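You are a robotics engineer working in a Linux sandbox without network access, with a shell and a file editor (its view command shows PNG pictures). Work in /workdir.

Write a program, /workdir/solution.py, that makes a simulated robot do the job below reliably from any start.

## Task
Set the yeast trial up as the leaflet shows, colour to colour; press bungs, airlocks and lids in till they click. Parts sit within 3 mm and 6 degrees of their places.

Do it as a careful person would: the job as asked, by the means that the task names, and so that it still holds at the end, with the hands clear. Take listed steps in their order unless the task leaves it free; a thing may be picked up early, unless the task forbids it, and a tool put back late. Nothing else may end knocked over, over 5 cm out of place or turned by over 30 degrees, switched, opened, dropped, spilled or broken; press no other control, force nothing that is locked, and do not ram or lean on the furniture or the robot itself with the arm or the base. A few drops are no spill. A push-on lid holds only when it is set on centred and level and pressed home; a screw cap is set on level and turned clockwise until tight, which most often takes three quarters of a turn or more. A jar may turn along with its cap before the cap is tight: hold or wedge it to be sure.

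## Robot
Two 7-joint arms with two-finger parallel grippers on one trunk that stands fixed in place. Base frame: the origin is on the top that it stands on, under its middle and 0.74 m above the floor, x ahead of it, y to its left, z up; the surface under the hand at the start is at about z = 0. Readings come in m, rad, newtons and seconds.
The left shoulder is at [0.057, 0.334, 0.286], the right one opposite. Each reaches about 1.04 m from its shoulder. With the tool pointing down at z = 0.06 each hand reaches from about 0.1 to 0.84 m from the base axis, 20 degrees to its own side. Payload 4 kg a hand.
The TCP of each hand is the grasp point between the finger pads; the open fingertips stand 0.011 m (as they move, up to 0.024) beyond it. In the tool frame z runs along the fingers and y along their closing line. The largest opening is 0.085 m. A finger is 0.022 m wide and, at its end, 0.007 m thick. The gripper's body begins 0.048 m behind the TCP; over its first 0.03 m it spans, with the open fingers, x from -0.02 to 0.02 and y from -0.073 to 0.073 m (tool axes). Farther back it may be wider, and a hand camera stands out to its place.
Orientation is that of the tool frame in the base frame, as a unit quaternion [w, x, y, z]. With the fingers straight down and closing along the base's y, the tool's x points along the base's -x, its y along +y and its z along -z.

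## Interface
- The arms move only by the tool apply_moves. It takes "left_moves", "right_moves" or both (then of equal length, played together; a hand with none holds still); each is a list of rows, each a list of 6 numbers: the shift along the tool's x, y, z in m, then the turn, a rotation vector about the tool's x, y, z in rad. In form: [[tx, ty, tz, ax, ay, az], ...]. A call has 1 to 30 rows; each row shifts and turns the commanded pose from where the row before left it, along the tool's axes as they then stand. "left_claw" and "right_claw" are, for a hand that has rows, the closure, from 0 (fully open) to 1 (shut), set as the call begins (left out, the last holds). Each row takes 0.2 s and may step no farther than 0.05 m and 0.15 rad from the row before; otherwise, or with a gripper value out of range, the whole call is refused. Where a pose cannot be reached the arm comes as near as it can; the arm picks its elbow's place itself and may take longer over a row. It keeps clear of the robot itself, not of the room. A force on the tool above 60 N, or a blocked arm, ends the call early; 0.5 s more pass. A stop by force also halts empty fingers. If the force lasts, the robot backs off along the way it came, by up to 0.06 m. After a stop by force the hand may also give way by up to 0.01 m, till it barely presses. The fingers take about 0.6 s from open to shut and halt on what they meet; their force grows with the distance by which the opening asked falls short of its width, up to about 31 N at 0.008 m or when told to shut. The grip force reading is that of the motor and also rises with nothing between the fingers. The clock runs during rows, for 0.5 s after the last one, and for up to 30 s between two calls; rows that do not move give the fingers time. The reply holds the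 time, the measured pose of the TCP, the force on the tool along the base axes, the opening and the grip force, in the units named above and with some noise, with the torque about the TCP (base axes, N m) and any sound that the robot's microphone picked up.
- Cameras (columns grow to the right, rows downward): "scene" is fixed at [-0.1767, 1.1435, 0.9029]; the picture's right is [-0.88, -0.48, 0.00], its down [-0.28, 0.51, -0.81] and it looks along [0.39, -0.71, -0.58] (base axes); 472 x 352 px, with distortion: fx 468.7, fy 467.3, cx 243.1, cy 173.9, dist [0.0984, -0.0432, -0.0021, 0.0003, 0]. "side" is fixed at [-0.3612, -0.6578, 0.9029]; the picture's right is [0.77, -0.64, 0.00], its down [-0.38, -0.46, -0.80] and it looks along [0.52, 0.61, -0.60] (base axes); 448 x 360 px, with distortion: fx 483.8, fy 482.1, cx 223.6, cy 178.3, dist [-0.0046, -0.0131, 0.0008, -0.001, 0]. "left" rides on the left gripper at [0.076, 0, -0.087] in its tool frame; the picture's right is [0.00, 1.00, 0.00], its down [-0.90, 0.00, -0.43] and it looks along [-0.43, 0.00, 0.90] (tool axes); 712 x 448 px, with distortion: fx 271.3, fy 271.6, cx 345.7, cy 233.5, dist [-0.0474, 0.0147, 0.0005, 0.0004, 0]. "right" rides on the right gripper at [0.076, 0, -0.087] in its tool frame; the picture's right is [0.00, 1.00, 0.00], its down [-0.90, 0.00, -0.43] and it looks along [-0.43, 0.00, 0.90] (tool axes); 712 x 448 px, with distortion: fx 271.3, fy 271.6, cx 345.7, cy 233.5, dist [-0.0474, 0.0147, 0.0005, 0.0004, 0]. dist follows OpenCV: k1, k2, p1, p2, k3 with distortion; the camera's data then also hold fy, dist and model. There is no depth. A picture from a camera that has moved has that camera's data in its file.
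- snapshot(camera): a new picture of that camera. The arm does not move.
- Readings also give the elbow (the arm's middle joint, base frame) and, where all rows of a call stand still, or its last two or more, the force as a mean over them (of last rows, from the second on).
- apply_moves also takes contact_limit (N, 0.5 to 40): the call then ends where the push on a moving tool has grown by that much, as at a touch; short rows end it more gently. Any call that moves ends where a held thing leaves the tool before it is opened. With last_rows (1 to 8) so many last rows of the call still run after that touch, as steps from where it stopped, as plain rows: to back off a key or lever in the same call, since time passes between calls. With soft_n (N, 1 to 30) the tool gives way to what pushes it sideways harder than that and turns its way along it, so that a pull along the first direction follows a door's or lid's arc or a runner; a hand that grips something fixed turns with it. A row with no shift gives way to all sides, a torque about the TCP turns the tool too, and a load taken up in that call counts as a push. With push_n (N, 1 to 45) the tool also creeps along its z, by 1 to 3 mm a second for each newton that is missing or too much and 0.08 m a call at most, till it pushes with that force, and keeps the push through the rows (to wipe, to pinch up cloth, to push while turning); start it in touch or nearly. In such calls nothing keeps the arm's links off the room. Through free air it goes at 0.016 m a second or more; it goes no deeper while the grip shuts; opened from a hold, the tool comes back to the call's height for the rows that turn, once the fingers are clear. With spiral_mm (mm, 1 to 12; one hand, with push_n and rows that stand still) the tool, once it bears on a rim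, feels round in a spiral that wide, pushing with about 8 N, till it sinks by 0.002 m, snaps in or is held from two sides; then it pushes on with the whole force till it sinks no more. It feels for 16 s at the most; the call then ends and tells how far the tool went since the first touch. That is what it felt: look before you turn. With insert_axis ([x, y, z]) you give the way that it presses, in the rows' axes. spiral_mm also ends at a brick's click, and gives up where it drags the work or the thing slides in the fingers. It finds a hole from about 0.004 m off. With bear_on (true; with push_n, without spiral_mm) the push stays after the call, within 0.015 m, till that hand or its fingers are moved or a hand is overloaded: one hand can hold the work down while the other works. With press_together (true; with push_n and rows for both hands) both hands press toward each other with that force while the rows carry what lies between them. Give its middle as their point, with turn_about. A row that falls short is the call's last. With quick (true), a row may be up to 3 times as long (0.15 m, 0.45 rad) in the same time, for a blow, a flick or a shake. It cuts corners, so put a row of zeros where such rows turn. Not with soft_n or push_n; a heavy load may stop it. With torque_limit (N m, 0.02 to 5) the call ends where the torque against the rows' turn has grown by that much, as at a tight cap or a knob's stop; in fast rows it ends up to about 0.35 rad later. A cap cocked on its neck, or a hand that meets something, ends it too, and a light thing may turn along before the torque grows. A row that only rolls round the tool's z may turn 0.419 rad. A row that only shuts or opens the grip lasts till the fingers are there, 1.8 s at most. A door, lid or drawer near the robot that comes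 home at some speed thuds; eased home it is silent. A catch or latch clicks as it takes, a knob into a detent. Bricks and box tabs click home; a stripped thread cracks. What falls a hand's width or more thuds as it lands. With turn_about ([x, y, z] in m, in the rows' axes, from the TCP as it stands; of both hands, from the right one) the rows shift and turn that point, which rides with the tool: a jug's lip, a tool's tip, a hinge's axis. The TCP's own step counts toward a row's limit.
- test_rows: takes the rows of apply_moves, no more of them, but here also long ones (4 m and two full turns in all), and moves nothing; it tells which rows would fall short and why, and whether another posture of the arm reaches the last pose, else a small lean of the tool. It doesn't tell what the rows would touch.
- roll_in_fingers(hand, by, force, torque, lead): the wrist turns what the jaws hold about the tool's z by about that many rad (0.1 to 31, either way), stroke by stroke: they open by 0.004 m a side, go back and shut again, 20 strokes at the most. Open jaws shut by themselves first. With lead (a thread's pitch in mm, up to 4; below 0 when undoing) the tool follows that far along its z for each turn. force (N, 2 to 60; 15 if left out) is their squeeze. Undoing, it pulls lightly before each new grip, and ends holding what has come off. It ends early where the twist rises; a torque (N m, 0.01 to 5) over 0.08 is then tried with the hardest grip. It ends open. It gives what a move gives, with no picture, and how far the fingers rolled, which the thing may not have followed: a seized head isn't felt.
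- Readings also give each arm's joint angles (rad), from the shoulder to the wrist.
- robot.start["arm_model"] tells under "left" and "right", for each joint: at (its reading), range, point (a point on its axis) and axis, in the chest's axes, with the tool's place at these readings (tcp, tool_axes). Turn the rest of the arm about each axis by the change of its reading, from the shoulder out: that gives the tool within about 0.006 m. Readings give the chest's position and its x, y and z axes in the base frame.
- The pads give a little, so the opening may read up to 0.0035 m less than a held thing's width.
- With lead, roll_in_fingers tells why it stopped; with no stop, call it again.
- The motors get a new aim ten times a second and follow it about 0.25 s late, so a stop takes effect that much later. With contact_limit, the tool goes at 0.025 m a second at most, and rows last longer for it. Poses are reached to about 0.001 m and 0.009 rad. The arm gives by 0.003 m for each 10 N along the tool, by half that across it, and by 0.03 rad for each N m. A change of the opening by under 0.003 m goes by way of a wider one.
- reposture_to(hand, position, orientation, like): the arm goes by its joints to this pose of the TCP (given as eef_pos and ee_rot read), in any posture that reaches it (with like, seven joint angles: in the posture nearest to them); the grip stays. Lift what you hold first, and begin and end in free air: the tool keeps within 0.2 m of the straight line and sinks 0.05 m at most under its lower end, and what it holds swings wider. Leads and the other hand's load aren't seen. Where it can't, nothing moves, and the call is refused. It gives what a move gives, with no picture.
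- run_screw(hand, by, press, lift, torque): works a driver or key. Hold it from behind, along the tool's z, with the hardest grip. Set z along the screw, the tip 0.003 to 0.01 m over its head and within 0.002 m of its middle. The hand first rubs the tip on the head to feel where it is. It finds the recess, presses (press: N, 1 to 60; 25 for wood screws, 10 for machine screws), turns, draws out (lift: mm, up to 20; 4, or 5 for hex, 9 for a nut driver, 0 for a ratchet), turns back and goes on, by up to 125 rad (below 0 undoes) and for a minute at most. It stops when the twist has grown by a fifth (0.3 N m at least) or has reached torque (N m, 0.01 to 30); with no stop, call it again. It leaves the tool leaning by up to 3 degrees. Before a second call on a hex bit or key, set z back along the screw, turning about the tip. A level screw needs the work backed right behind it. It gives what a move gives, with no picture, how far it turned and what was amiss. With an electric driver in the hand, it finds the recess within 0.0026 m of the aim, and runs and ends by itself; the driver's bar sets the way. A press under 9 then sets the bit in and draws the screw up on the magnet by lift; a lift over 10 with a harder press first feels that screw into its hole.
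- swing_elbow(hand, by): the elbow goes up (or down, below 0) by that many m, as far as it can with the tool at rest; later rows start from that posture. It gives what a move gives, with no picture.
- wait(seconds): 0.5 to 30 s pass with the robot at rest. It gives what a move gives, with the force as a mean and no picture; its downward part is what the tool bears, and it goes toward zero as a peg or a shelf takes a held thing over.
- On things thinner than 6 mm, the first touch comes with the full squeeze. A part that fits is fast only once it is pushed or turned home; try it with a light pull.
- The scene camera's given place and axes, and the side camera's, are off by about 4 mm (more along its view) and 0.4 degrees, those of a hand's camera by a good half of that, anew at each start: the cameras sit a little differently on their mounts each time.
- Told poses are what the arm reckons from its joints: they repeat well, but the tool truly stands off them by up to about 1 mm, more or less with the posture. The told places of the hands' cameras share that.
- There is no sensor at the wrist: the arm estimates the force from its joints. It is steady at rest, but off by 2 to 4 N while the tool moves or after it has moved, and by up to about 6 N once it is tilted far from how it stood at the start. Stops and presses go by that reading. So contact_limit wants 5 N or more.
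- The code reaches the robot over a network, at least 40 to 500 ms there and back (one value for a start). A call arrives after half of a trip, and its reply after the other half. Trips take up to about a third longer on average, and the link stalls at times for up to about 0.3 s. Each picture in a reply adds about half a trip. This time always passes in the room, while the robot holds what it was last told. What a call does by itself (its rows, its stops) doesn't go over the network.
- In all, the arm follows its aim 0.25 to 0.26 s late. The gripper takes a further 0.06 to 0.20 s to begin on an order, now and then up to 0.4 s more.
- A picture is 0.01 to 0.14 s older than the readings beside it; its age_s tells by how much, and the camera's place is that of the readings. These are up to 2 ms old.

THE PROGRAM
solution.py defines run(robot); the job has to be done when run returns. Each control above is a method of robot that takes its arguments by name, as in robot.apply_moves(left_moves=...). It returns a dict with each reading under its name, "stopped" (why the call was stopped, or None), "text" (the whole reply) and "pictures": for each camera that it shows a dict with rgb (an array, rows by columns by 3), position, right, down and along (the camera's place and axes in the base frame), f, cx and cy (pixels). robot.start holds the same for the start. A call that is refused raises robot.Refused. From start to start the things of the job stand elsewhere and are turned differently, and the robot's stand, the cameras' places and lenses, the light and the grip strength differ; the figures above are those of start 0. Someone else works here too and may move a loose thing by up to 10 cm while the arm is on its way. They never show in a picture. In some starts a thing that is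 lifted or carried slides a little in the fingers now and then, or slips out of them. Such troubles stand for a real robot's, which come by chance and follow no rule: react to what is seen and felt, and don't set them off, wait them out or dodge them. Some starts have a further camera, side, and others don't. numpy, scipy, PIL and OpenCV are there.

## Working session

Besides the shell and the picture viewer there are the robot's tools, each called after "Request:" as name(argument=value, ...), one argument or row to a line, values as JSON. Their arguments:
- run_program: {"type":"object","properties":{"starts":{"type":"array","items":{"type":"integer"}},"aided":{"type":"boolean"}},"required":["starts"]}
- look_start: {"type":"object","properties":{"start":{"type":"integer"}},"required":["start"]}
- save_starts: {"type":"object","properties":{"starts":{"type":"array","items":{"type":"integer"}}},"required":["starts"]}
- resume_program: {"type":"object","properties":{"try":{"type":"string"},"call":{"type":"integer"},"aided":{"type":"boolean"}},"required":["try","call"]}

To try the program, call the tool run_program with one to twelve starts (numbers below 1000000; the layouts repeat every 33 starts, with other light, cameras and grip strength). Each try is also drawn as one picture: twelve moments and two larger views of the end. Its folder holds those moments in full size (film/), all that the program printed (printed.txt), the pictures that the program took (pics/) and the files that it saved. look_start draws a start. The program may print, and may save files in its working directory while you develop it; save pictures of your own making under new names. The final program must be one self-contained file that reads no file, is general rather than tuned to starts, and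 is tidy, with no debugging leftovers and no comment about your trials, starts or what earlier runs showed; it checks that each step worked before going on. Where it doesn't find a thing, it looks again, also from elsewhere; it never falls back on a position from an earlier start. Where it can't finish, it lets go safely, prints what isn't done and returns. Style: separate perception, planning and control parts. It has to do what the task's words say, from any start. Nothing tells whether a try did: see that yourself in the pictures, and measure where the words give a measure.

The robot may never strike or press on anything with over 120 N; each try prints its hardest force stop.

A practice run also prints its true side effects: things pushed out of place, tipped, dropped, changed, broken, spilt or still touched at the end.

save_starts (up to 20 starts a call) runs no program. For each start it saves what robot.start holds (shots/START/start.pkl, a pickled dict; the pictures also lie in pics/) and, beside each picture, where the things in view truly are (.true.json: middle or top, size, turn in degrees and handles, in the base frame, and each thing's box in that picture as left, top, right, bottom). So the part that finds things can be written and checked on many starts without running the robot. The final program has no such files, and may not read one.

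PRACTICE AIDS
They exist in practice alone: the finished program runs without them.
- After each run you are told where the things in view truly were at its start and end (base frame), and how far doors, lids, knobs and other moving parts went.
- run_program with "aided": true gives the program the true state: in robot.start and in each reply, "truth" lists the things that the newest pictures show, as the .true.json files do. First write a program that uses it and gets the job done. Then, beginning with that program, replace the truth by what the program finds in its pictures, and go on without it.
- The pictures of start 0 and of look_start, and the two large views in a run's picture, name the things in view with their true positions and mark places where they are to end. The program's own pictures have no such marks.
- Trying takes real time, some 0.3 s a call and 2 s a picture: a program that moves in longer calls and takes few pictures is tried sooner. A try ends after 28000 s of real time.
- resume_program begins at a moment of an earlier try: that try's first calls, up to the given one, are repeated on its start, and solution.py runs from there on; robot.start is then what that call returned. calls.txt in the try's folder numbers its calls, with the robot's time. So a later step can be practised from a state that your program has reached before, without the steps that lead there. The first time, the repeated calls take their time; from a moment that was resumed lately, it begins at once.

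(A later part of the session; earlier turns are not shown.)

```bash
cd /workdir && cat src/d_control.py dev/hooks.py dev/wrap.py dev/x.py
```

```text
# =============================================================================
# Control
# =============================================================================


class Setback(Exception):
    """A step did not go as planned; the caller looks again and tries anew."""

    def __init__(self, reason, lost=()):
        super().__init__(reason)
        self.lost = lost    # the parts that are not where they were thought to be


class Body:
    """The robot's controls in terms of poses in the base frame."""

    MAX_ROWS = 30

    def __init__(self, robot):
        self.robot = robot
        self.readings = robot.start
        self.aim = {hand: self.pose(hand) for hand in HANDS}
        self.sounds = []

    def pose(self, hand):
        w, *vector = self.readings[hand + "_ee_rot"]
        pose = frame(self.readings[hand + "_eef_pos"])
        pose[:3, :3] = rotation_matrix(2 * np.arctan2(norm(vector), w) * unit(vector))
        return pose

    def joints(self, hand):
        return np.array(self.readings[hand + "_joint angles"])

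    def opening(self, hand):
        return self.readings[hand + "_gripper_width"]

    def force(self, hand):
        return np.array(self.readings[hand + "_wrist_force"])

    def picture(self, hand):
        return self.robot.snapshot(camera=hand)["pictures"][hand]

    def _take(self, reply):
        self.readings = reply
        for text in reply["text"].splitlines():
            if text.startswith("heard:"):
                self.sounds += [word.strip() for word in text[len("heard:"):].split(",")]

    def track(self, hand, poses, opening=None, touch=None):
        """Run through the poses, one row each.  Tells whether the last one was reached."""
        options = {}
        if opening is not None:
            options[hand + "_claw"] = float(np.clip(1 - opening / FULL_OPENING, 0, 1))
        if touch is not None:
            options["contact_limit"] = touch
        poses = np.concatenate([line(a, b, 0.048, 0.146) for a, b in zip([self.aim[hand], *poses], poses)])
        for first in range(0, len(poses), self.MAX_ROWS):
            part = np.array([self.aim[hand], *poses[first:first + self.MAX_ROWS]])
            steps = invert(part[:-1]) @ part[1:]
            rows = np.hstack([steps[:, :3, 3], rotation_vector(steps[:, :3, :3])])
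            self._take(self.robot.apply_moves(**{hand + "_moves": rows.tolist()}, **options))
            distance, angle = separation(self.pose(hand), part[-1])
            if self.readings["stopped"] or distance > 0.012 or angle > 0.06:
                self.aim[hand] = self.pose(hand)
                return False
            self.aim[hand] = part[-1]
        return True

    def move(self, hand, goal, step=0.04, opening=None, touch=None):
        return self.track(hand, line(self.aim[hand], goal, step), opening, touch)

    def shift(self, hand, by, step=0.04, touch=None):
        return self.move(hand, shifted(self.aim[hand], by), step, touch=touch)

    def correct(self, hand, goal, step=0.02, touch=None):
        """Move by what separates the measured pose from the goal, which cancels sag."""
        return self.move(hand, goal @ invert(self.pose(hand)) @ self.aim[hand], step, touch=touch)

    def grip(self, hand, opening):
        self.track(hand, [self.aim[hand]], opening)
        return self.opening(hand)

    def reposture(self, hand, pose, q):
        turn = cv2.Rodrigues(pose[:3, :3])[0].ravel()
        quaternion = np.append(np.cos(norm(turn) / 2), np.sin(norm(turn) / 2) * unit(turn))
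        try:
            self._take(self.robot.reposture_to(hand=hand, position=pose[:3, 3].tolist(),
                                               orientation=quaternion.tolist(), like=q.tolist()))
        except self.robot.Refused:
            return False
        arrived = not self.readings["stopped"] and separation(self.pose(hand), pose)[0] < 0.01
        self.aim[hand] = pose if arrived else self.pose(hand)
        return arrived


class Mover:
    """Takes the hands from place to place, one at a time, around everything known."""

    def __init__(self, body, planner):
        self.body, self.planner = body, planner
        self.loads = {}    # hand: the part that it holds, and that part's pose on the tool
        self.parked = set()

    def spheres(self, hand, opening=None):
        """What rides on the tool, with the fingers as they are and as they are about to be."""
        spheres = [HAND_SPHERES, finger_spheres(self.body.opening(hand))]
        if opening is not None:
            spheres.append(finger_spheres(opening))
        if hand in self.loads:
            part, pose = self.loads[hand]
            spheres.append(part.shape.spheres(pose))
        return np.vstack(spheres)

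    def surroundings(self, hand, but=()):
        held = [part for part, _ in self.loads.values()]
        return self.planner.surroundings(hand, (*held, *but), self.body.joints(other_hand(hand)))

    def engage(self, hand):
        """Get the other arm out of this one's way."""
        if other_hand(hand) not in self.parked:
            self.park(other_hand(hand))
        self.parked.discard(hand)

    def park(self, hand):
        self.travel(hand, self.planner.parking(hand)[0])
        self.parked.add(hand)

    def travel(self, hand, goal, opening=None):
        """Go to the goal by rows where the arm then keeps a good posture, else by its joints."""
        body, planner, arm = self.body, self.planner, self.planner.arms[hand]
        solids, spheres, q = self.surroundings(hand), self.spheres(hand, opening), body.joints(hand)
        chain = planner.route(hand, q, goal, spheres, solids)
        if chain is None:
            raise Setback("found no clear way")

        def require(arrived):
            if not arrived:
                raise Setback("the arm was stopped on its way")
        rows = []
        for (here, posture), (pose, next_posture) in itertools.pairwise([(body.aim[hand], q), *chain]):
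            line_up = planner.joint_line(hand, posture, next_posture, 0.04)
            poses = [*arm.forward(line_up)[0][1:-1], pose]
            passed = arm.follow(q, poses)
            least = min(0.015, planner.gap(hand, line_up, spheres, solids).min() - 0.004)
            if (passed is not None and arm.alike(passed[-1], next_posture)
                    and planner.arm_gap(hand, passed, solids).min() > least):
                rows, q = rows + poses, passed[-1]
                continue
            require(not rows or body.track(hand, rows))
            swing = planner.joint_line(hand, body.joints(hand), next_posture, 0.015)
            if rows and planner.gap(hand, swing, spheres, solids).min() < least:
                require(body.reposture(hand, here, posture))
            require(body.reposture(hand, pose, next_posture))
            rows, q = [], body.joints(hand)
        if rows or opening is not None:
            require(body.track(hand, rows or [goal], opening))

    def steady(self, hand, goal):
        """Work the measured pose onto the goal, against friction in the joints."""
        for _ in range(4):
            distance, angle = separation(self.body.pose(hand), goal)
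            if distance < 0.0004 and angle < 0.012:
                break
            self.body.correct(hand, goal)

    def withdraw(self, hand):
        """If the hand is close to something, draw it back or up, whichever leads into the open."""
        pose, spheres, solids = self.body.aim[hand], self.spheres(hand), self.surroundings(hand)
        if self.planner.hand_gap(hand, pose, spheres, solids) < 0.015:
            distances = (0.01, 0.025, 0.045, 0.07)
            ways = [np.array([shifted(pose, distance * way) for distance in distances]) for way in (Z, -pose[:3, 2])]
            self.body.track(hand, max(ways[::1 if hand in self.loads else -1],
                                      key=lambda way: self.planner.hand_gap(hand, way, spheres, solids, 0.005).sum()))

    def aim_camera(self, hand, eyes, target):
        """Bring the hand's camera to one of the eyes, facing the target.  Tells whether it could."""
        self.engage(hand)
        pose = self.planner.viewpoint(hand, self.body.joints(hand), eyes, target,
                                      self.spheres(hand, FULL_OPENING), self.surroundings(hand))
        if pose is not None:
            self.travel(hand, pose, FULL_OPENING)
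        return pose is not None


_run=run; ST=dict(truth=None,n=0,shot=0,job=None)
LOG=open('log.txt','w') if os.getcwd()!='/workdir' else sys.stdout
def log(*a):
    j=ST['job']; print(f"{j.body.readings['time_s']:6.1f} #{ST['n']}" if j else '',*a,file=LOG,flush=True)
def mm(v): return (np.array(v)*1000).round(1).tolist()
class Spy:
    def __init__(s,r): s.r=r; s.start=r.start; s.Refused=r.Refused
    def __getattr__(s,name):
        def f(**k):
            ST['n']+=1; rep=getattr(s.r,name)(**k)
            if rep.get('truth'): ST['truth']=rep['truth']
            if rep.get('stopped'):
                h='left' if 'left_moves' in k or k.get('hand')=='left' else 'right'
                log('  STOPPED',name,rep['stopped'][:90].replace('; the commanded pose is now the measured one',''),mm(rep[h+'_eef_pos']),'F',np.round(rep[h+'_wrist_force']).tolist(),'q',np.round(rep[h+'_joint angles'],2).tolist())
            if name!='snapshot':
                with open('calls.pkl','ab') as f: pickle.dump((ST['n'],name,k,{a:b for a,b in rep.items() if a not in('pictures','truth')}),f)
            for l in rep['text'].splitlines():
                if l.startswith('heard'): log('  ',l)
                if 'leant' in l: log('  LEANT',l); ST.setdefault('sb',[]).append(f"{l}@{ST['n']}")
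            return rep
        return f
def true_of(kind,colour,near):
    c=[t for t in ST['truth'] or [] if kind_of(t['name'])==kind and (kind=='bell' or colour_of(t['name'])==colour)]
    return min(c,key=lambda t:norm(np.array(t['centre'])-near)) if c else None
def err(p):
    t=true_of(p.kind,p.colour,p.middle)
    return f"err{mm(p.middle-t['centre'])} tilt{np.degrees(np.arccos(np.clip(p.axis[2],-1,1))):.0f}/{t['tilt']}" if t else f"at{mm(p.middle)} tilt{np.degrees(np.arccos(np.clip(p.axis[2],-1,1))):.0f}"
def nm(p): return f'{(p.colour or "-")[0]}-{p.kind}'
def hook(cls,name,after=None,before=None):
    f=getattr(cls,name)
    def g(self,*a,**k):
        if before: before(self,*a,**k)
        r=f(self,*a,**k)
        if after: after(self,r,*a,**k)
        return r
    setattr(cls,name,g)
def _shot(s,r,hand):
    p=dict(r[0]); p['rgb']=cv2.imencode('.jpg',p['rgb'],[cv2.IMWRITE_JPEG_QUALITY,97,cv2.IMWRITE_JPEG_SAMPLING_FACTOR,0x111111])[1]; j=ST['job']
    rec=dict(n=ST['n'],hand=hand,pic=p,tool=r[1],occ=[(o.pose,o.half,o.round) for o in r[2]],truth=ST['truth'],mount=s.mounts.get(hand),wood=s.wood.get(hand),width=s.body.opening(hand),
        bench=s.scene.bench and s.scene.bench.pose,parts=[(q.kind,q.colour,q.pose,q.placed) for q in s.scene.parts],load=[(q.kind,q.colour,h) for q,h in j.mover.loads.values()])
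    with open('shots.pkl','ab') as f: pickle.dump(rec,f)
hook(Eyes,'shot',_shot)
hook(Eyes,'calibrate',lambda s,r,h,sh:log('mount',h,len(sh),mm(s.mounts[h][:3,3]-CAMERA_MOUNT[:3,3]),s.wood[h].round(2)))
def _disc(s,r,views,*a):
    log('discover',len(views),[f'{nm(p)} {err(p)} m{p.score:.2f} s{p.support:.2f}' for p in s.scene.parts if p not in ST['old']],'MISSING',[(k,s.scene.missing(k)) for k in STEPS if s.scene.missing(k)])
hook(Eyes,'discover',_disc,lambda s,*a:ST.update(old=list(s.scene.parts)))
hook(Eyes,'refit',lambda s,r,p,v:log('  refit',nm(p),r,err(p)))
hook(Eyes,'vanished',lambda s,r,*a:r and log('  VANISHED',[nm(p)+err(p) for p in r]))
def _inh(s,r,p,v,e):
    log('  hand',nm(p),f's{s.support:.2f}',*(() if r is None else ('d',mm((r-e)[:3,3]),f'{np.degrees(np.cross(e[:3,2],r[:3,2])[1]):.1f}deg',err(Part(p.kind,p.colour,v.tool@r)))))
hook(Eyes,'in_hand',_inh)
hook(Eyes,'refit_stack',lambda s,r,p,v,*a:log('  stack',nm(p),len(v),f's{r:.2f}','top',mm(p.top),err(p)))
hook(Eyes,'refit_holder',lambda s,r,*a:log('  holder',f's{s.support:.2f}',mm(r[:3,3])))
def _att(s,p,t,c=None):
    H=invert(p.pose)@t.take; log(f"== {nm(p)} {t.hand} {'FIT '+str(c) if t.final else 'DOWN'} c{t.cost:.1f} phi{np.degrees(np.arctan2(-H[2,0],-H[2,2])):.0f} h{H[2,3]*1000:.0f} lean{np.degrees(np.arccos(-t.take[2,2])):.0f} w{t.width*1000:.0f}",mm(p.middle),f'cpu{time.process_time():.0f}')
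hook(Job,'attempt',None,_att)
def _save(j,*a):
    st=dict(n=ST['n'],model={k:ST['start'][k] for k in('arm_model','chest axes','chest position')},bench=j.scene.bench.pose,order=j.scene.order,parts=[(q.kind,q.colour,q.pose,q.placed) for q in j.scene.parts],
        mounts=j.eyes.mounts,wood=j.eyes.wood,parked=j.mover.parked,aim=j.body.aim)
    pickle.dump(st,open(f"state{ST['n']}.pkl",'wb'))
hook(Job,'attempt',None,_save)
def _resume(robot,path):
    st=pickle.load(open(path,'rb')); robot.start.update(st['model']); ST['n']=st['n']
    def survey(j):
        j.scene.bench=Bench(st['bench']); j.scene.order=st['order']; j.scene.parts=[Part(*p) for p in st['parts']]
        j.eyes.mounts,j.eyes.wood,j.mover.parked,j.body.aim=st['mounts'],st['wood'],st['parked'],st['aim']
    Job.survey=survey
Job.note=lambda s,e:(log('SETBACK',e,[nm(p) for p in e.lost]),ST.setdefault('sb',[]).append(f"{e}@{ST['n']}"))
hook(Body,'grip',lambda s,r,h,o:o==0 and log('  grip',mm(r)))
hook(Body,'reposture',lambda s,r,h,*a:log('  reposture',h,r))
hook(Hands,'_insert',lambda s,r,h,p,home:(log('  insert',nm(p),r,'off',mm(s.body.pose(h)[:3,3]-home[:3,3]),'F',s.body.force(h).round(0).tolist()),r or ST.setdefault('sb',[]).append('blocked '+p.kind)))
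hook(Mover,'steady',lambda s,r,h,g:log('  steady',mm(s.body.pose(h)[:3,3]-g[:3,3])))
Hands.after_press=lambda s,p,h:log('  pressed h',mm(h),'lag',mm([s.body.pose(k)[2,3]-s.body.aim[k][2,3] for k in s.mover.loads]),[s.body.force(k).round(0).tolist() for k in s.mover.loads])
hook(Job,'__init__',lambda s,r,rb:ST.update(job=s))
hook(Job,'survey',lambda s,r:log('bench',mm(s.scene.bench.pose[:3,3]),s.scene.order))
def run(robot):
    t0=time.time()
    if 'arm_model' not in robot.start: _resume(robot,open('/workdir/dev/resume.txt').read().strip())
    ST['start']=robot.start
    try: _run(Spy(robot))
    except Exception: traceback.print_exc(file=LOG); print(traceback.format_exc()[-600:])
    print(f'wall{time.time()-t0:.0f} cpu{time.process_time():.0f}',ST.get('sb',''))
# development wrapper: runs the sources with logging
import sys,os
os.environ['OPENBLAS_NUM_THREADS']='1'
sys.path.insert(0,'/workdir/dev')
from common import text,time,pickle,kind_of,colour_of,true_axes
import linecache,traceback
_t=text(); linecache.cache['<src>']=(len(_t),None,_t.splitlines(True),'<src>'); exec(compile(_t,'<src>','exec'))
cv2.setNumThreads(1)
exec(open('/workdir/dev/hooks.py').read())
import sys,os
os.environ['OPENBLAS_NUM_THREADS']='1'
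sys.path.insert(0,'/workdir/dev')
from common import *
exec(source())
def mm(v): return (np.array(v)*1000).round(1).tolist()
def loadall(path):
    f=open(path,'rb'); out=[]
    while True:
        try: out.append(pickle.load(f))
        except EOFError: return out
def commanded(run,n,hand):
    """commanded pose after call n"""
    aim=None
    for i,name,k,rep in loadall(glob.glob(f'/workdir/runs/{run}*')[0]+'/calls.pkl'):
        if i>n: break
        P=Body.pose(type('B',(),dict(readings=rep))(),hand)
        if aim is None or rep['stopped']: aim=P
        elif name=='reposture_to' and k['hand']==hand: aim=Body.pose(type('B',(),dict(readings={hand+'_ee_rot':k['orientation'],hand+'_eef_pos':k['position']}))(),hand)
        elif hand+'_moves' in k:
            for r in k[hand+'_moves']:
                D=frame(r[:3]); D[:3,:3]=rotation_matrix(np.array(r[3:])); aim=aim@D
    return aim
class Ex:
    def __init__(s,robot,run,n,hand):
        s.b=Body(robot); s.h=hand; s.b.aim[hand]=commanded(run,n,hand); s.p0=s.b.pose(hand); s.r=robot
    def say(s,tag=''):
        b,h=s.b,s.h; print(tag,'p',mm(b.pose(h)[:3,3]-s.p0[:3,3]),'lag',mm(b.pose(h)[:3,3]-b.aim[h][:3,3]),'F',b.force(h).round(0).tolist(),'M',b.readings[h+'_moment'],mm(b.opening(h)),b.sounds or '',(b.readings['stopped'] or '')[:70]); b.sounds.clear()
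    def sh(s,by,step=.002,touch=None,tag=''): s.b.shift(s.h,np.array(by)/1000,step,touch); s.say(tag)
    def truth(s,*words):
        T=s.r.snapshot(camera=s.h)['truth']
        print('   ',[(t['name'][:10],mm(t['centre']),t['tilt']) for t in T if any(w in t['name'] for w in words) and t['centre'][2]>.06])
def job_at(robot,run,state,n,hand):
    st=pickle.load(open(glob.glob(f'/workdir/runs/{run}*')[0]+f'/state{state}.pkl','rb')); robot.start.update(st['model']); j=Job(robot)
    j.scene.bench=Bench(st['bench']); j.scene.order=st['order']; j.scene.parts=[Part(*p) for p in st['parts']]
    j.eyes.mounts,j.eyes.wood,j.mover.parked=st['mounts'],st['wood'],{other_hand(hand)}
    e=Ex(robot,run,n,hand); j.body.aim=e.b.aim; e.b=j.body
    return j,e
```

```bash
cd /workdir && cat src/a_geometry.py src/a2_model.py src/a3_scene.py
```

```text
"""Set up the yeast trial: bottles, bungs, airlocks, bells and lids, colour to colour.

The file has five parts: geometry and the model of the workplace, perception,
planning, control, and the job itself.  Lengths are in metres and poses are
4 x 4 matrices in the base frame.  A part's frame has its origin at the end that
points down in the finished trial, and its z axis points to the other end.
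"""
import functools
import heapq
import itertools
from dataclasses import dataclass, field

import cv2
import numpy as np

# =============================================================================
# Geometry
# =============================================================================

X, Y, Z = np.eye(3)
HANDS = ("left", "right")


def other_hand(hand):
    return HANDS[1 - HANDS.index(hand)]


def norm(v):
    return np.linalg.norm(v, axis=-1)


def unit(v):
    v = np.asarray(v, float)
    return v / np.maximum(norm(v), 1e-12)[..., None]


def dot(a, b):
    return np.sum(a * b, axis=-1)


def heading(angle):
    return np.stack([np.cos(angle), np.sin(angle), np.zeros_like(angle)], axis=-1)


def frame(origin, z=Z, x=None):
    """Pose(s) with this origin and z axis, and an x axis as near to x as can be."""
    z = unit(z)
    if x is None:
        x = np.where(np.abs(z[..., :1]) < 0.9, X, Y)
    origin, z, x = np.broadcast_arrays(np.asarray(origin, float), z, x)
    x = unit(x - z * dot(x, z)[..., None])
    pose = np.zeros(origin.shape[:-1] + (4, 4))
    pose[..., :3, :] = np.stack([x, np.cross(z, x), z, origin], axis=-1)
    pose[..., 3, 3] = 1
    return pose


def invert(pose):
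    return np.linalg.inv(pose)


def transform(pose, points):
    return points @ np.swapaxes(pose[..., :3, :3], -1, -2) + pose[..., None, :3, 3]


def shifted(pose, by):
    """The pose moved along the base axes."""
    out = np.array(pose)
    out[..., :3, 3] += by
    return out


def backed(pose, distance):
    """The pose drawn back along its own z axis."""
    return shifted(pose, -distance * pose[..., :3, 2])


def turned(pose, by, about):
    """The pose turned by a rotation vector about a point, both in the base frame."""
    rotation = rotation_matrix(by)
    out = np.array(pose)
    out[..., :3, :3] = rotation @ pose[..., :3, :3]
    out[..., :3, 3] = about + (rotation @ (pose[..., :3, 3] - about)[..., None])[..., 0]
    return out


def spins(count):
    """Evenly spaced turns about the z axis."""
    return frame(np.zeros(3), Z, heading(np.arange(count) * 2 * np.pi / count))


def rotation_matrix(vector):
    angle = norm(vector)[..., None, None]
    skew = np.cross(np.eye(3), unit(vector)[..., None, :])
    return np.eye(3) + np.sin(angle) * skew + (1 - np.cos(angle)) * skew @ skew


def rotation_vector(r):
    v = 0.5 * np.stack([r[..., 2, 1] - r[..., 1, 2], r[..., 0, 2] - r[..., 2, 0],
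                        r[..., 1, 0] - r[..., 0, 1]], axis=-1)
    return unit(v) * np.arctan2(norm(v), 0.5 * (np.trace(r, axis1=-2, axis2=-1) - 1))[..., None]


def separation(a, b):
    """Distance and angle between two poses."""
    turn = np.swapaxes(a[..., :3, :3], -1, -2) @ b[..., :3, :3]
    return norm(a[..., :3, 3] - b[..., :3, 3]), norm(rotation_vector(turn))


def angle_between(a, b):
    return np.arctan2(norm(np.cross(a, b)), dot(a, b))


def motion(old, new, point):
    """The least motion that takes a point on the z axis of one pose, and that axis, to the other's."""
    start, end = (transform(pose, point[None])[0] for pose in (old, new))
    turn = unit(np.cross(old[:3, 2], new[:3, 2])) * angle_between(old[:3, 2], new[:3, 2])
    return shifted(turned(np.eye(4), turn, start), end - start)


def line(a, b, step, turn=0.14):
    """Poses on the straight way from a (left out) to b."""
    distance, angle = separation(a, b)
    count = int(max(1, np.ceil(distance / step), np.ceil(angle / turn)))
    share = np.arange(1, count + 1)[:, None] / count
    spin = rotation_vector(a[:3, :3].T @ b[:3, :3])
    poses = np.tile(a, (count, 1, 1))
    poses[:, :3, :3] = a[:3, :3] @ rotation_matrix(share * spin)
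    poses[:, :3, 3] += share * (b[:3, 3] - a[:3, 3])
    return poses


@dataclass
class Solid:
    """A box, or a cylinder along its z axis, given by its middle and half sizes."""
    pose: np.ndarray
    half: tuple
    round: bool = False

    @classmethod
    def box(cls, pose, low, high):
        low, high = np.array(low), np.array(high)
        return cls(pose @ frame((low + high) / 2), tuple((high - low) / 2))

    @classmethod
    def rod(cls, a, b, radius):
        a, b = np.asarray(a, float), np.asarray(b, float)
        return cls(frame((a + b) / 2, b - a), (radius, radius, norm(b - a) / 2), True)

    def hull(self):
        """Points on its edges, close enough together to stand for it in a picture."""
        across, along = np.linspace(-1, 1, 9), np.linspace(-1, 1, 25)
        if self.round:
            ring = heading(np.arange(16) * np.pi / 8)
            points = (ring + along[:, None, None] * Z).reshape(-1, 3)
        else:
            points = np.array([np.roll([a, b, t], k) for a in (-1, 1) for b in (-1, 1)
                               for t in across for k in range(3)])
        return transform(self.pose, points * self.half)

    def distance(self, points):
        local = np.abs((points - self.pose[:3, 3]) @ self.pose[:3, :3])
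        if self.round:
            local[..., 0] = local[..., 1] = np.hypot(local[..., 0], local[..., 1])
        over = (local - self.half)[..., int(self.round):]
        return norm(np.maximum(over, 0)) + np.minimum(over.max(axis=-1), 0)

    def hides(self, eye, points):
        """Which of the points lie behind it, seen from the eye."""
        start = (eye - self.pose[:3, 3]) @ self.pose[:3, :3]
        ways = (points - eye) @ self.pose[:3, :3] + 1e-12
        ends = np.array([(sign * np.array(self.half) - start) / ways for sign in (-1, 1)])
        enter, leave = ends.min(axis=0).max(axis=-1), ends.max(axis=0).min(axis=-1)
        if self.round:
            square = dot(ways[:, :2], ways[:, :2])
            middle = -(ways[:, :2] @ start[:2]) / square
            chord = middle ** 2 - (start[:2] @ start[:2] - self.half[0] ** 2) / square
            chord = np.sqrt(np.maximum(chord, 0))
            enter, leave = np.maximum(enter, middle - chord), np.minimum(leave, middle + chord)
        return np.maximum(enter, 0) < np.minimum(leave, 0.99)


def clearance(centres, radii, solids, enough=0.03):
    """Smallest gap between each set of spheres (..., k, 3) and the solids."""
    points = centres.reshape(-1, 3)
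    radii = np.broadcast_to(radii, centres.shape[:-1]).ravel()
    gaps = np.full(len(points), enough)
    squares = dot(points, points)
    for solid in solids if len(points) else ():
        middle = solid.pose[:3, 3]
        reach = norm(np.array(solid.half)) + enough + radii
        near = np.flatnonzero(squares - 2 * points @ middle + middle @ middle < reach ** 2)
        if len(near):
            gaps[near] = np.minimum(gaps[near], solid.distance(points[near]) - radii[near])
    return gaps.reshape(centres.shape[:-1]).min(axis=-1)


# =============================================================================
# The parts and the workplace
# =============================================================================

COLOURS = ("red", "yellow", "blue")
STEPS = ("bottle", "bung", "airlock", "bell", "lid")
CARRIERS = {"bung": "bottle", "airlock": "bung", "bell": "airlock", "lid": "airlock"}


class Shape:
    """A body of revolution.  The profile runs from the foot to the top as (height, radius,
    surface of the next stretch) in mm; a surface is "tint", "label", "clear" or "hole"."""

    def __init__(self, profile, blocks, seat, depth):
        self.heights, self.radii = np.array([row[:2] for row in profile], float).T / 1000
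        self.surfaces = np.array([row[2] for row in profile[:-1]])
        self.length, self.radius = self.heights[-1], self.radii.max()
        self.blocks = np.array(blocks) / 1000    # cylinders around it: from, to, radius
        self.seat = seat / 1000                  # its foot over the bottle's, once it is home
        self.depth = depth / 1000                # how far it goes into what carries it
        self.normals = unit(np.stack([np.diff(self.heights), -np.diff(self.radii)], axis=1))

    def solids(self, pose):
        return [Solid.rod(*transform(pose, np.outer([low, high], Z)), radius)
                for low, high, radius in self.blocks]

    def spheres(self, pose):
        """Points around its outside, as spheres of no size."""
        ring = heading(np.arange(8) * np.pi / 4)
        points = np.vstack([radius * ring + height * Z for low, high, radius in self.blocks
                            for height in np.linspace(low, high, 2 + int((high - low) / 0.025))])
        return np.hstack([transform(pose, points), np.zeros((len(points), 1))])


SHAPES = {
    "bottle": Shape([(0, 0, "juice"), (0, 27, "juice"), (4, 28, "juice"), (40, 28.3, "label"),
                     (74.5, 28.3, "juice"), (86, 28, "clear"), (95.5, 25.3, "clear"), (103.5, 21, "clear"),
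                     (114, 16.2, "clear"), (135, 16.2, "clear"), (135, 0, "")],
                    blocks=[(0, 94, 28), (94, 108, 25), (108, 135, 16.5)], seat=0, depth=30),
    "bung": Shape([(0, 0, "tint"), (0, 10.2, "tint"), (30, 13.5, "tint"), (30, 4.3, "hole"),
                   (30, 0, "")],
                  blocks=[(0, 30, 13.5)], seat=119, depth=16),
    "airlock": Shape([(0, 0, "tint"), (0, 3.7, "tint"), (20, 3.7, "tint"), (20, 7.4, "tint"),
                      (24.5, 7.4, "tint"), (31, 16, "tint"), (37, 16, "clear"), (88, 16, "clear"),
                      (88, 0, "")],
                     blocks=[(0, 20, 4), (20, 27, 10), (27, 88, 16)], seat=129, depth=20),
    "bell": Shape([(0, 0, "clear"), (0, 9.8, "clear"), (36, 9.8, "clear"), (36, 0, "")],
                  blocks=[(0, 36, 10)], seat=166, depth=22),
    "lid": Shape([(0, 0, "tint"), (0, 18.8, "tint"), (13, 18.8, "tint"), (13, 0, "")],
                 blocks=[(0, 13, 19)], seat=207, depth=10),
}


@dataclass(eq=False)
class Part:
    kind: str
    colour: str
    pose: np.ndarray
    placed: str = None                           # the colour of the stack that it is fitted into
    views: list = field(default_factory=list)    # pictures that show it where it now is

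    @property
    def shape(self):
        return SHAPES[self.kind]

    @property
    def axis(self):
        return self.pose[:3, 2]

    @property
    def middle(self):
        return self.pose[:3, 3] + self.axis * self.shape.length / 2

    @property
    def top(self):
        return self.pose[:3, 3] + self.axis * self.shape.length

    def solids(self):
        return self.shape.solids(self.pose)


class Bench:
    """The fixed furniture, in the frame of the bottle holder: x away from the robot."""

    BOARD_TOP, HOLE_FLOOR, HOLDER_TOP = 0.012, 0.020, 0.050
    HOLE_PITCH, HOLE_RADIUS = 0.09, 0.0295
    BOARD = (-0.225, -0.43, -0.05), (0.105, 0.43, BOARD_TOP)
    TABLE = (-0.47, -0.6, -0.05), (0.33, 0.6, 0.0)

    def __init__(self, pose):
        self.pose = pose
        self.ground = Solid.box(pose, (-1, -1.5, -0.2), (0.4, 1.5, 0.0))
        self.board = Solid.box(pose, *self.BOARD)
        self.table = Solid.box(pose, *self.TABLE)
        self.holder = Solid.box(pose, (-0.046, -0.145, 0), (0.046, 0.145, self.HOLDER_TOP))
        self.sockets = [Solid.box(pose, (0.027, y - 0.013, 0), (0.053, y + 0.013, 0.035))
                        for y in (-0.2, -0.28, -0.36)]
        leaflet = pose @ frame([0.122, 0, 0.1], [0.193, 0, 0.265], X)
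        self.stand = [Solid.box(pose, (0.121, -0.237, 0.087), (0.33, 0.237, 0.104)),
                      Solid.box(pose, (0.132, 0.217, 0), (0.33, 0.233, 0.09)),
                      Solid.box(pose, (0.132, -0.233, 0), (0.33, -0.217, 0.09)),
                      Solid.box(leaflet, (-0.006, -0.237, 0.005), (0.025, 0.237, 0.345))]
        self.room = [Solid.box(pose, (0.32, -1.5, 0), (0.6, 1.5, 1.5)),         # wall
                     Solid.box(pose, (0.11, -1.5, 0.65), (0.6, -0.11, 1.5)),    # shelves on it
                     Solid.box(pose, (-0.5, -1.5, 0), (0.6, -0.605, 0.2))]      # next worktop

    def solids(self):
        return [self.ground, self.board, self.holder, *self.room, *self.sockets, *self.stand]

    def hole(self, index):
        """Pose of a bottle that stands in a hole; they count from the left."""
        return self.pose @ frame([0, (1 - index) * self.HOLE_PITCH, self.HOLE_FLOOR])

    def height(self, points):
        """Height of the table, or the board on it, under these points."""
        return np.where(self.board.distance(points * [1, 1, 0]) < 0, self.BOARD_TOP, 0.0)


CAMERA_POST = [Solid.rod([0, 0, 0], [0, 0, 0.055], 0.054),
               Solid.box(np.eye(4), (-0.115, -0.03, 0.05), (0.058, 0.03, 0.12)),
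               Solid.rod([-0.01, 0, 0.12], [-0.2, 0, 0.75], 0.03)]

FULL_OPENING = 0.085
CAMERA_MOUNT = frame([0.0757, 0, -0.0875], [-0.4303, 0, 0.9027], Y)


def fingertip_reach(opening):
    """How far the fingertips stand beyond the TCP; the fingers close on an arc."""
    return np.sqrt(0.05715 ** 2 - (opening / 2 - 0.0051) ** 2) - 0.0322


class Scene:
    """What is known of the workplace."""

    # Until the bench is found: a layer of parts, and a leaflet and shelves all along the wall.
    UNSEEN = [Solid.box(np.eye(4), (0.08, -1, -0.1), (1, 1, 0.16)),
              Solid.box(np.eye(4), (0.46, -1.5, 0.65), (1, 0.1, 1.5)),
              Solid.box(frame([0.44, 0, 0.1], [0.193, 0, 0.265], X), (0, -1, 0), (0.3, 1, 0.35)),
              Solid.box(np.eye(4), (0.66, -1.5, 0), (1, 1.5, 1.5))]

    def __init__(self):
        self.bench = None
        self.order = COLOURS    # of the holes, from the left
        self.parts = []
        self.ghosts = []        # solids to be kept clear of that are no known part

    def solids(self, but=()):
        if self.bench is None:
            return list(self.UNSEEN)
        return self.bench.solids() + self.ghosts + [solid for part in self.parts if part not in but
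                                                    for solid in part.solids()]

    def loose(self, kind=None):
        return [part for part in self.parts if not part.placed and kind in (None, part.kind)]

    def missing(self, kind):
        """The colours of the parts of this kind whose place isn't known; bells have none."""
        known = [part.colour for part in self.parts if part.kind == kind]
        return [None] * (3 - len(known)) if kind == "bell" else [colour for colour in COLOURS if colour not in known]

    def fitted(self, kind, colour):
        return next((part for part in self.parts if (part.kind, part.placed) == (kind, colour)), None)

    def carrier(self, kind, colour):
        """The part that this one is fitted into; None for a bottle."""
        return self.fitted(CARRIERS.get(kind), colour)

    def mouth(self, kind, colour):
        """The middle of the opening that takes this part."""
        if kind == "bottle":
            return self.bench.hole(self.order.index(colour))[:3, 3] + SHAPES[kind].depth * Z
        return self.carrier(kind, colour).top

    def seat(self, kind, colour):
        """Where this part is when the hand lets go of it."""
        return frame(self.mouth(kind, colour) - SHAPES[kind].depth * Z)

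    def stack(self, point):
        """The fitted parts under a point."""
        return [part for part in self.parts if part.placed and norm((part.middle - point)[:2]) < 0.03]

    def finished_stacks(self):
        """The room that the trial takes up once it is complete."""
        return [solid for index in range(3) for shape in SHAPES.values()
                for solid in shape.solids(shifted(self.bench.hole(index), shape.seat * Z))]
```

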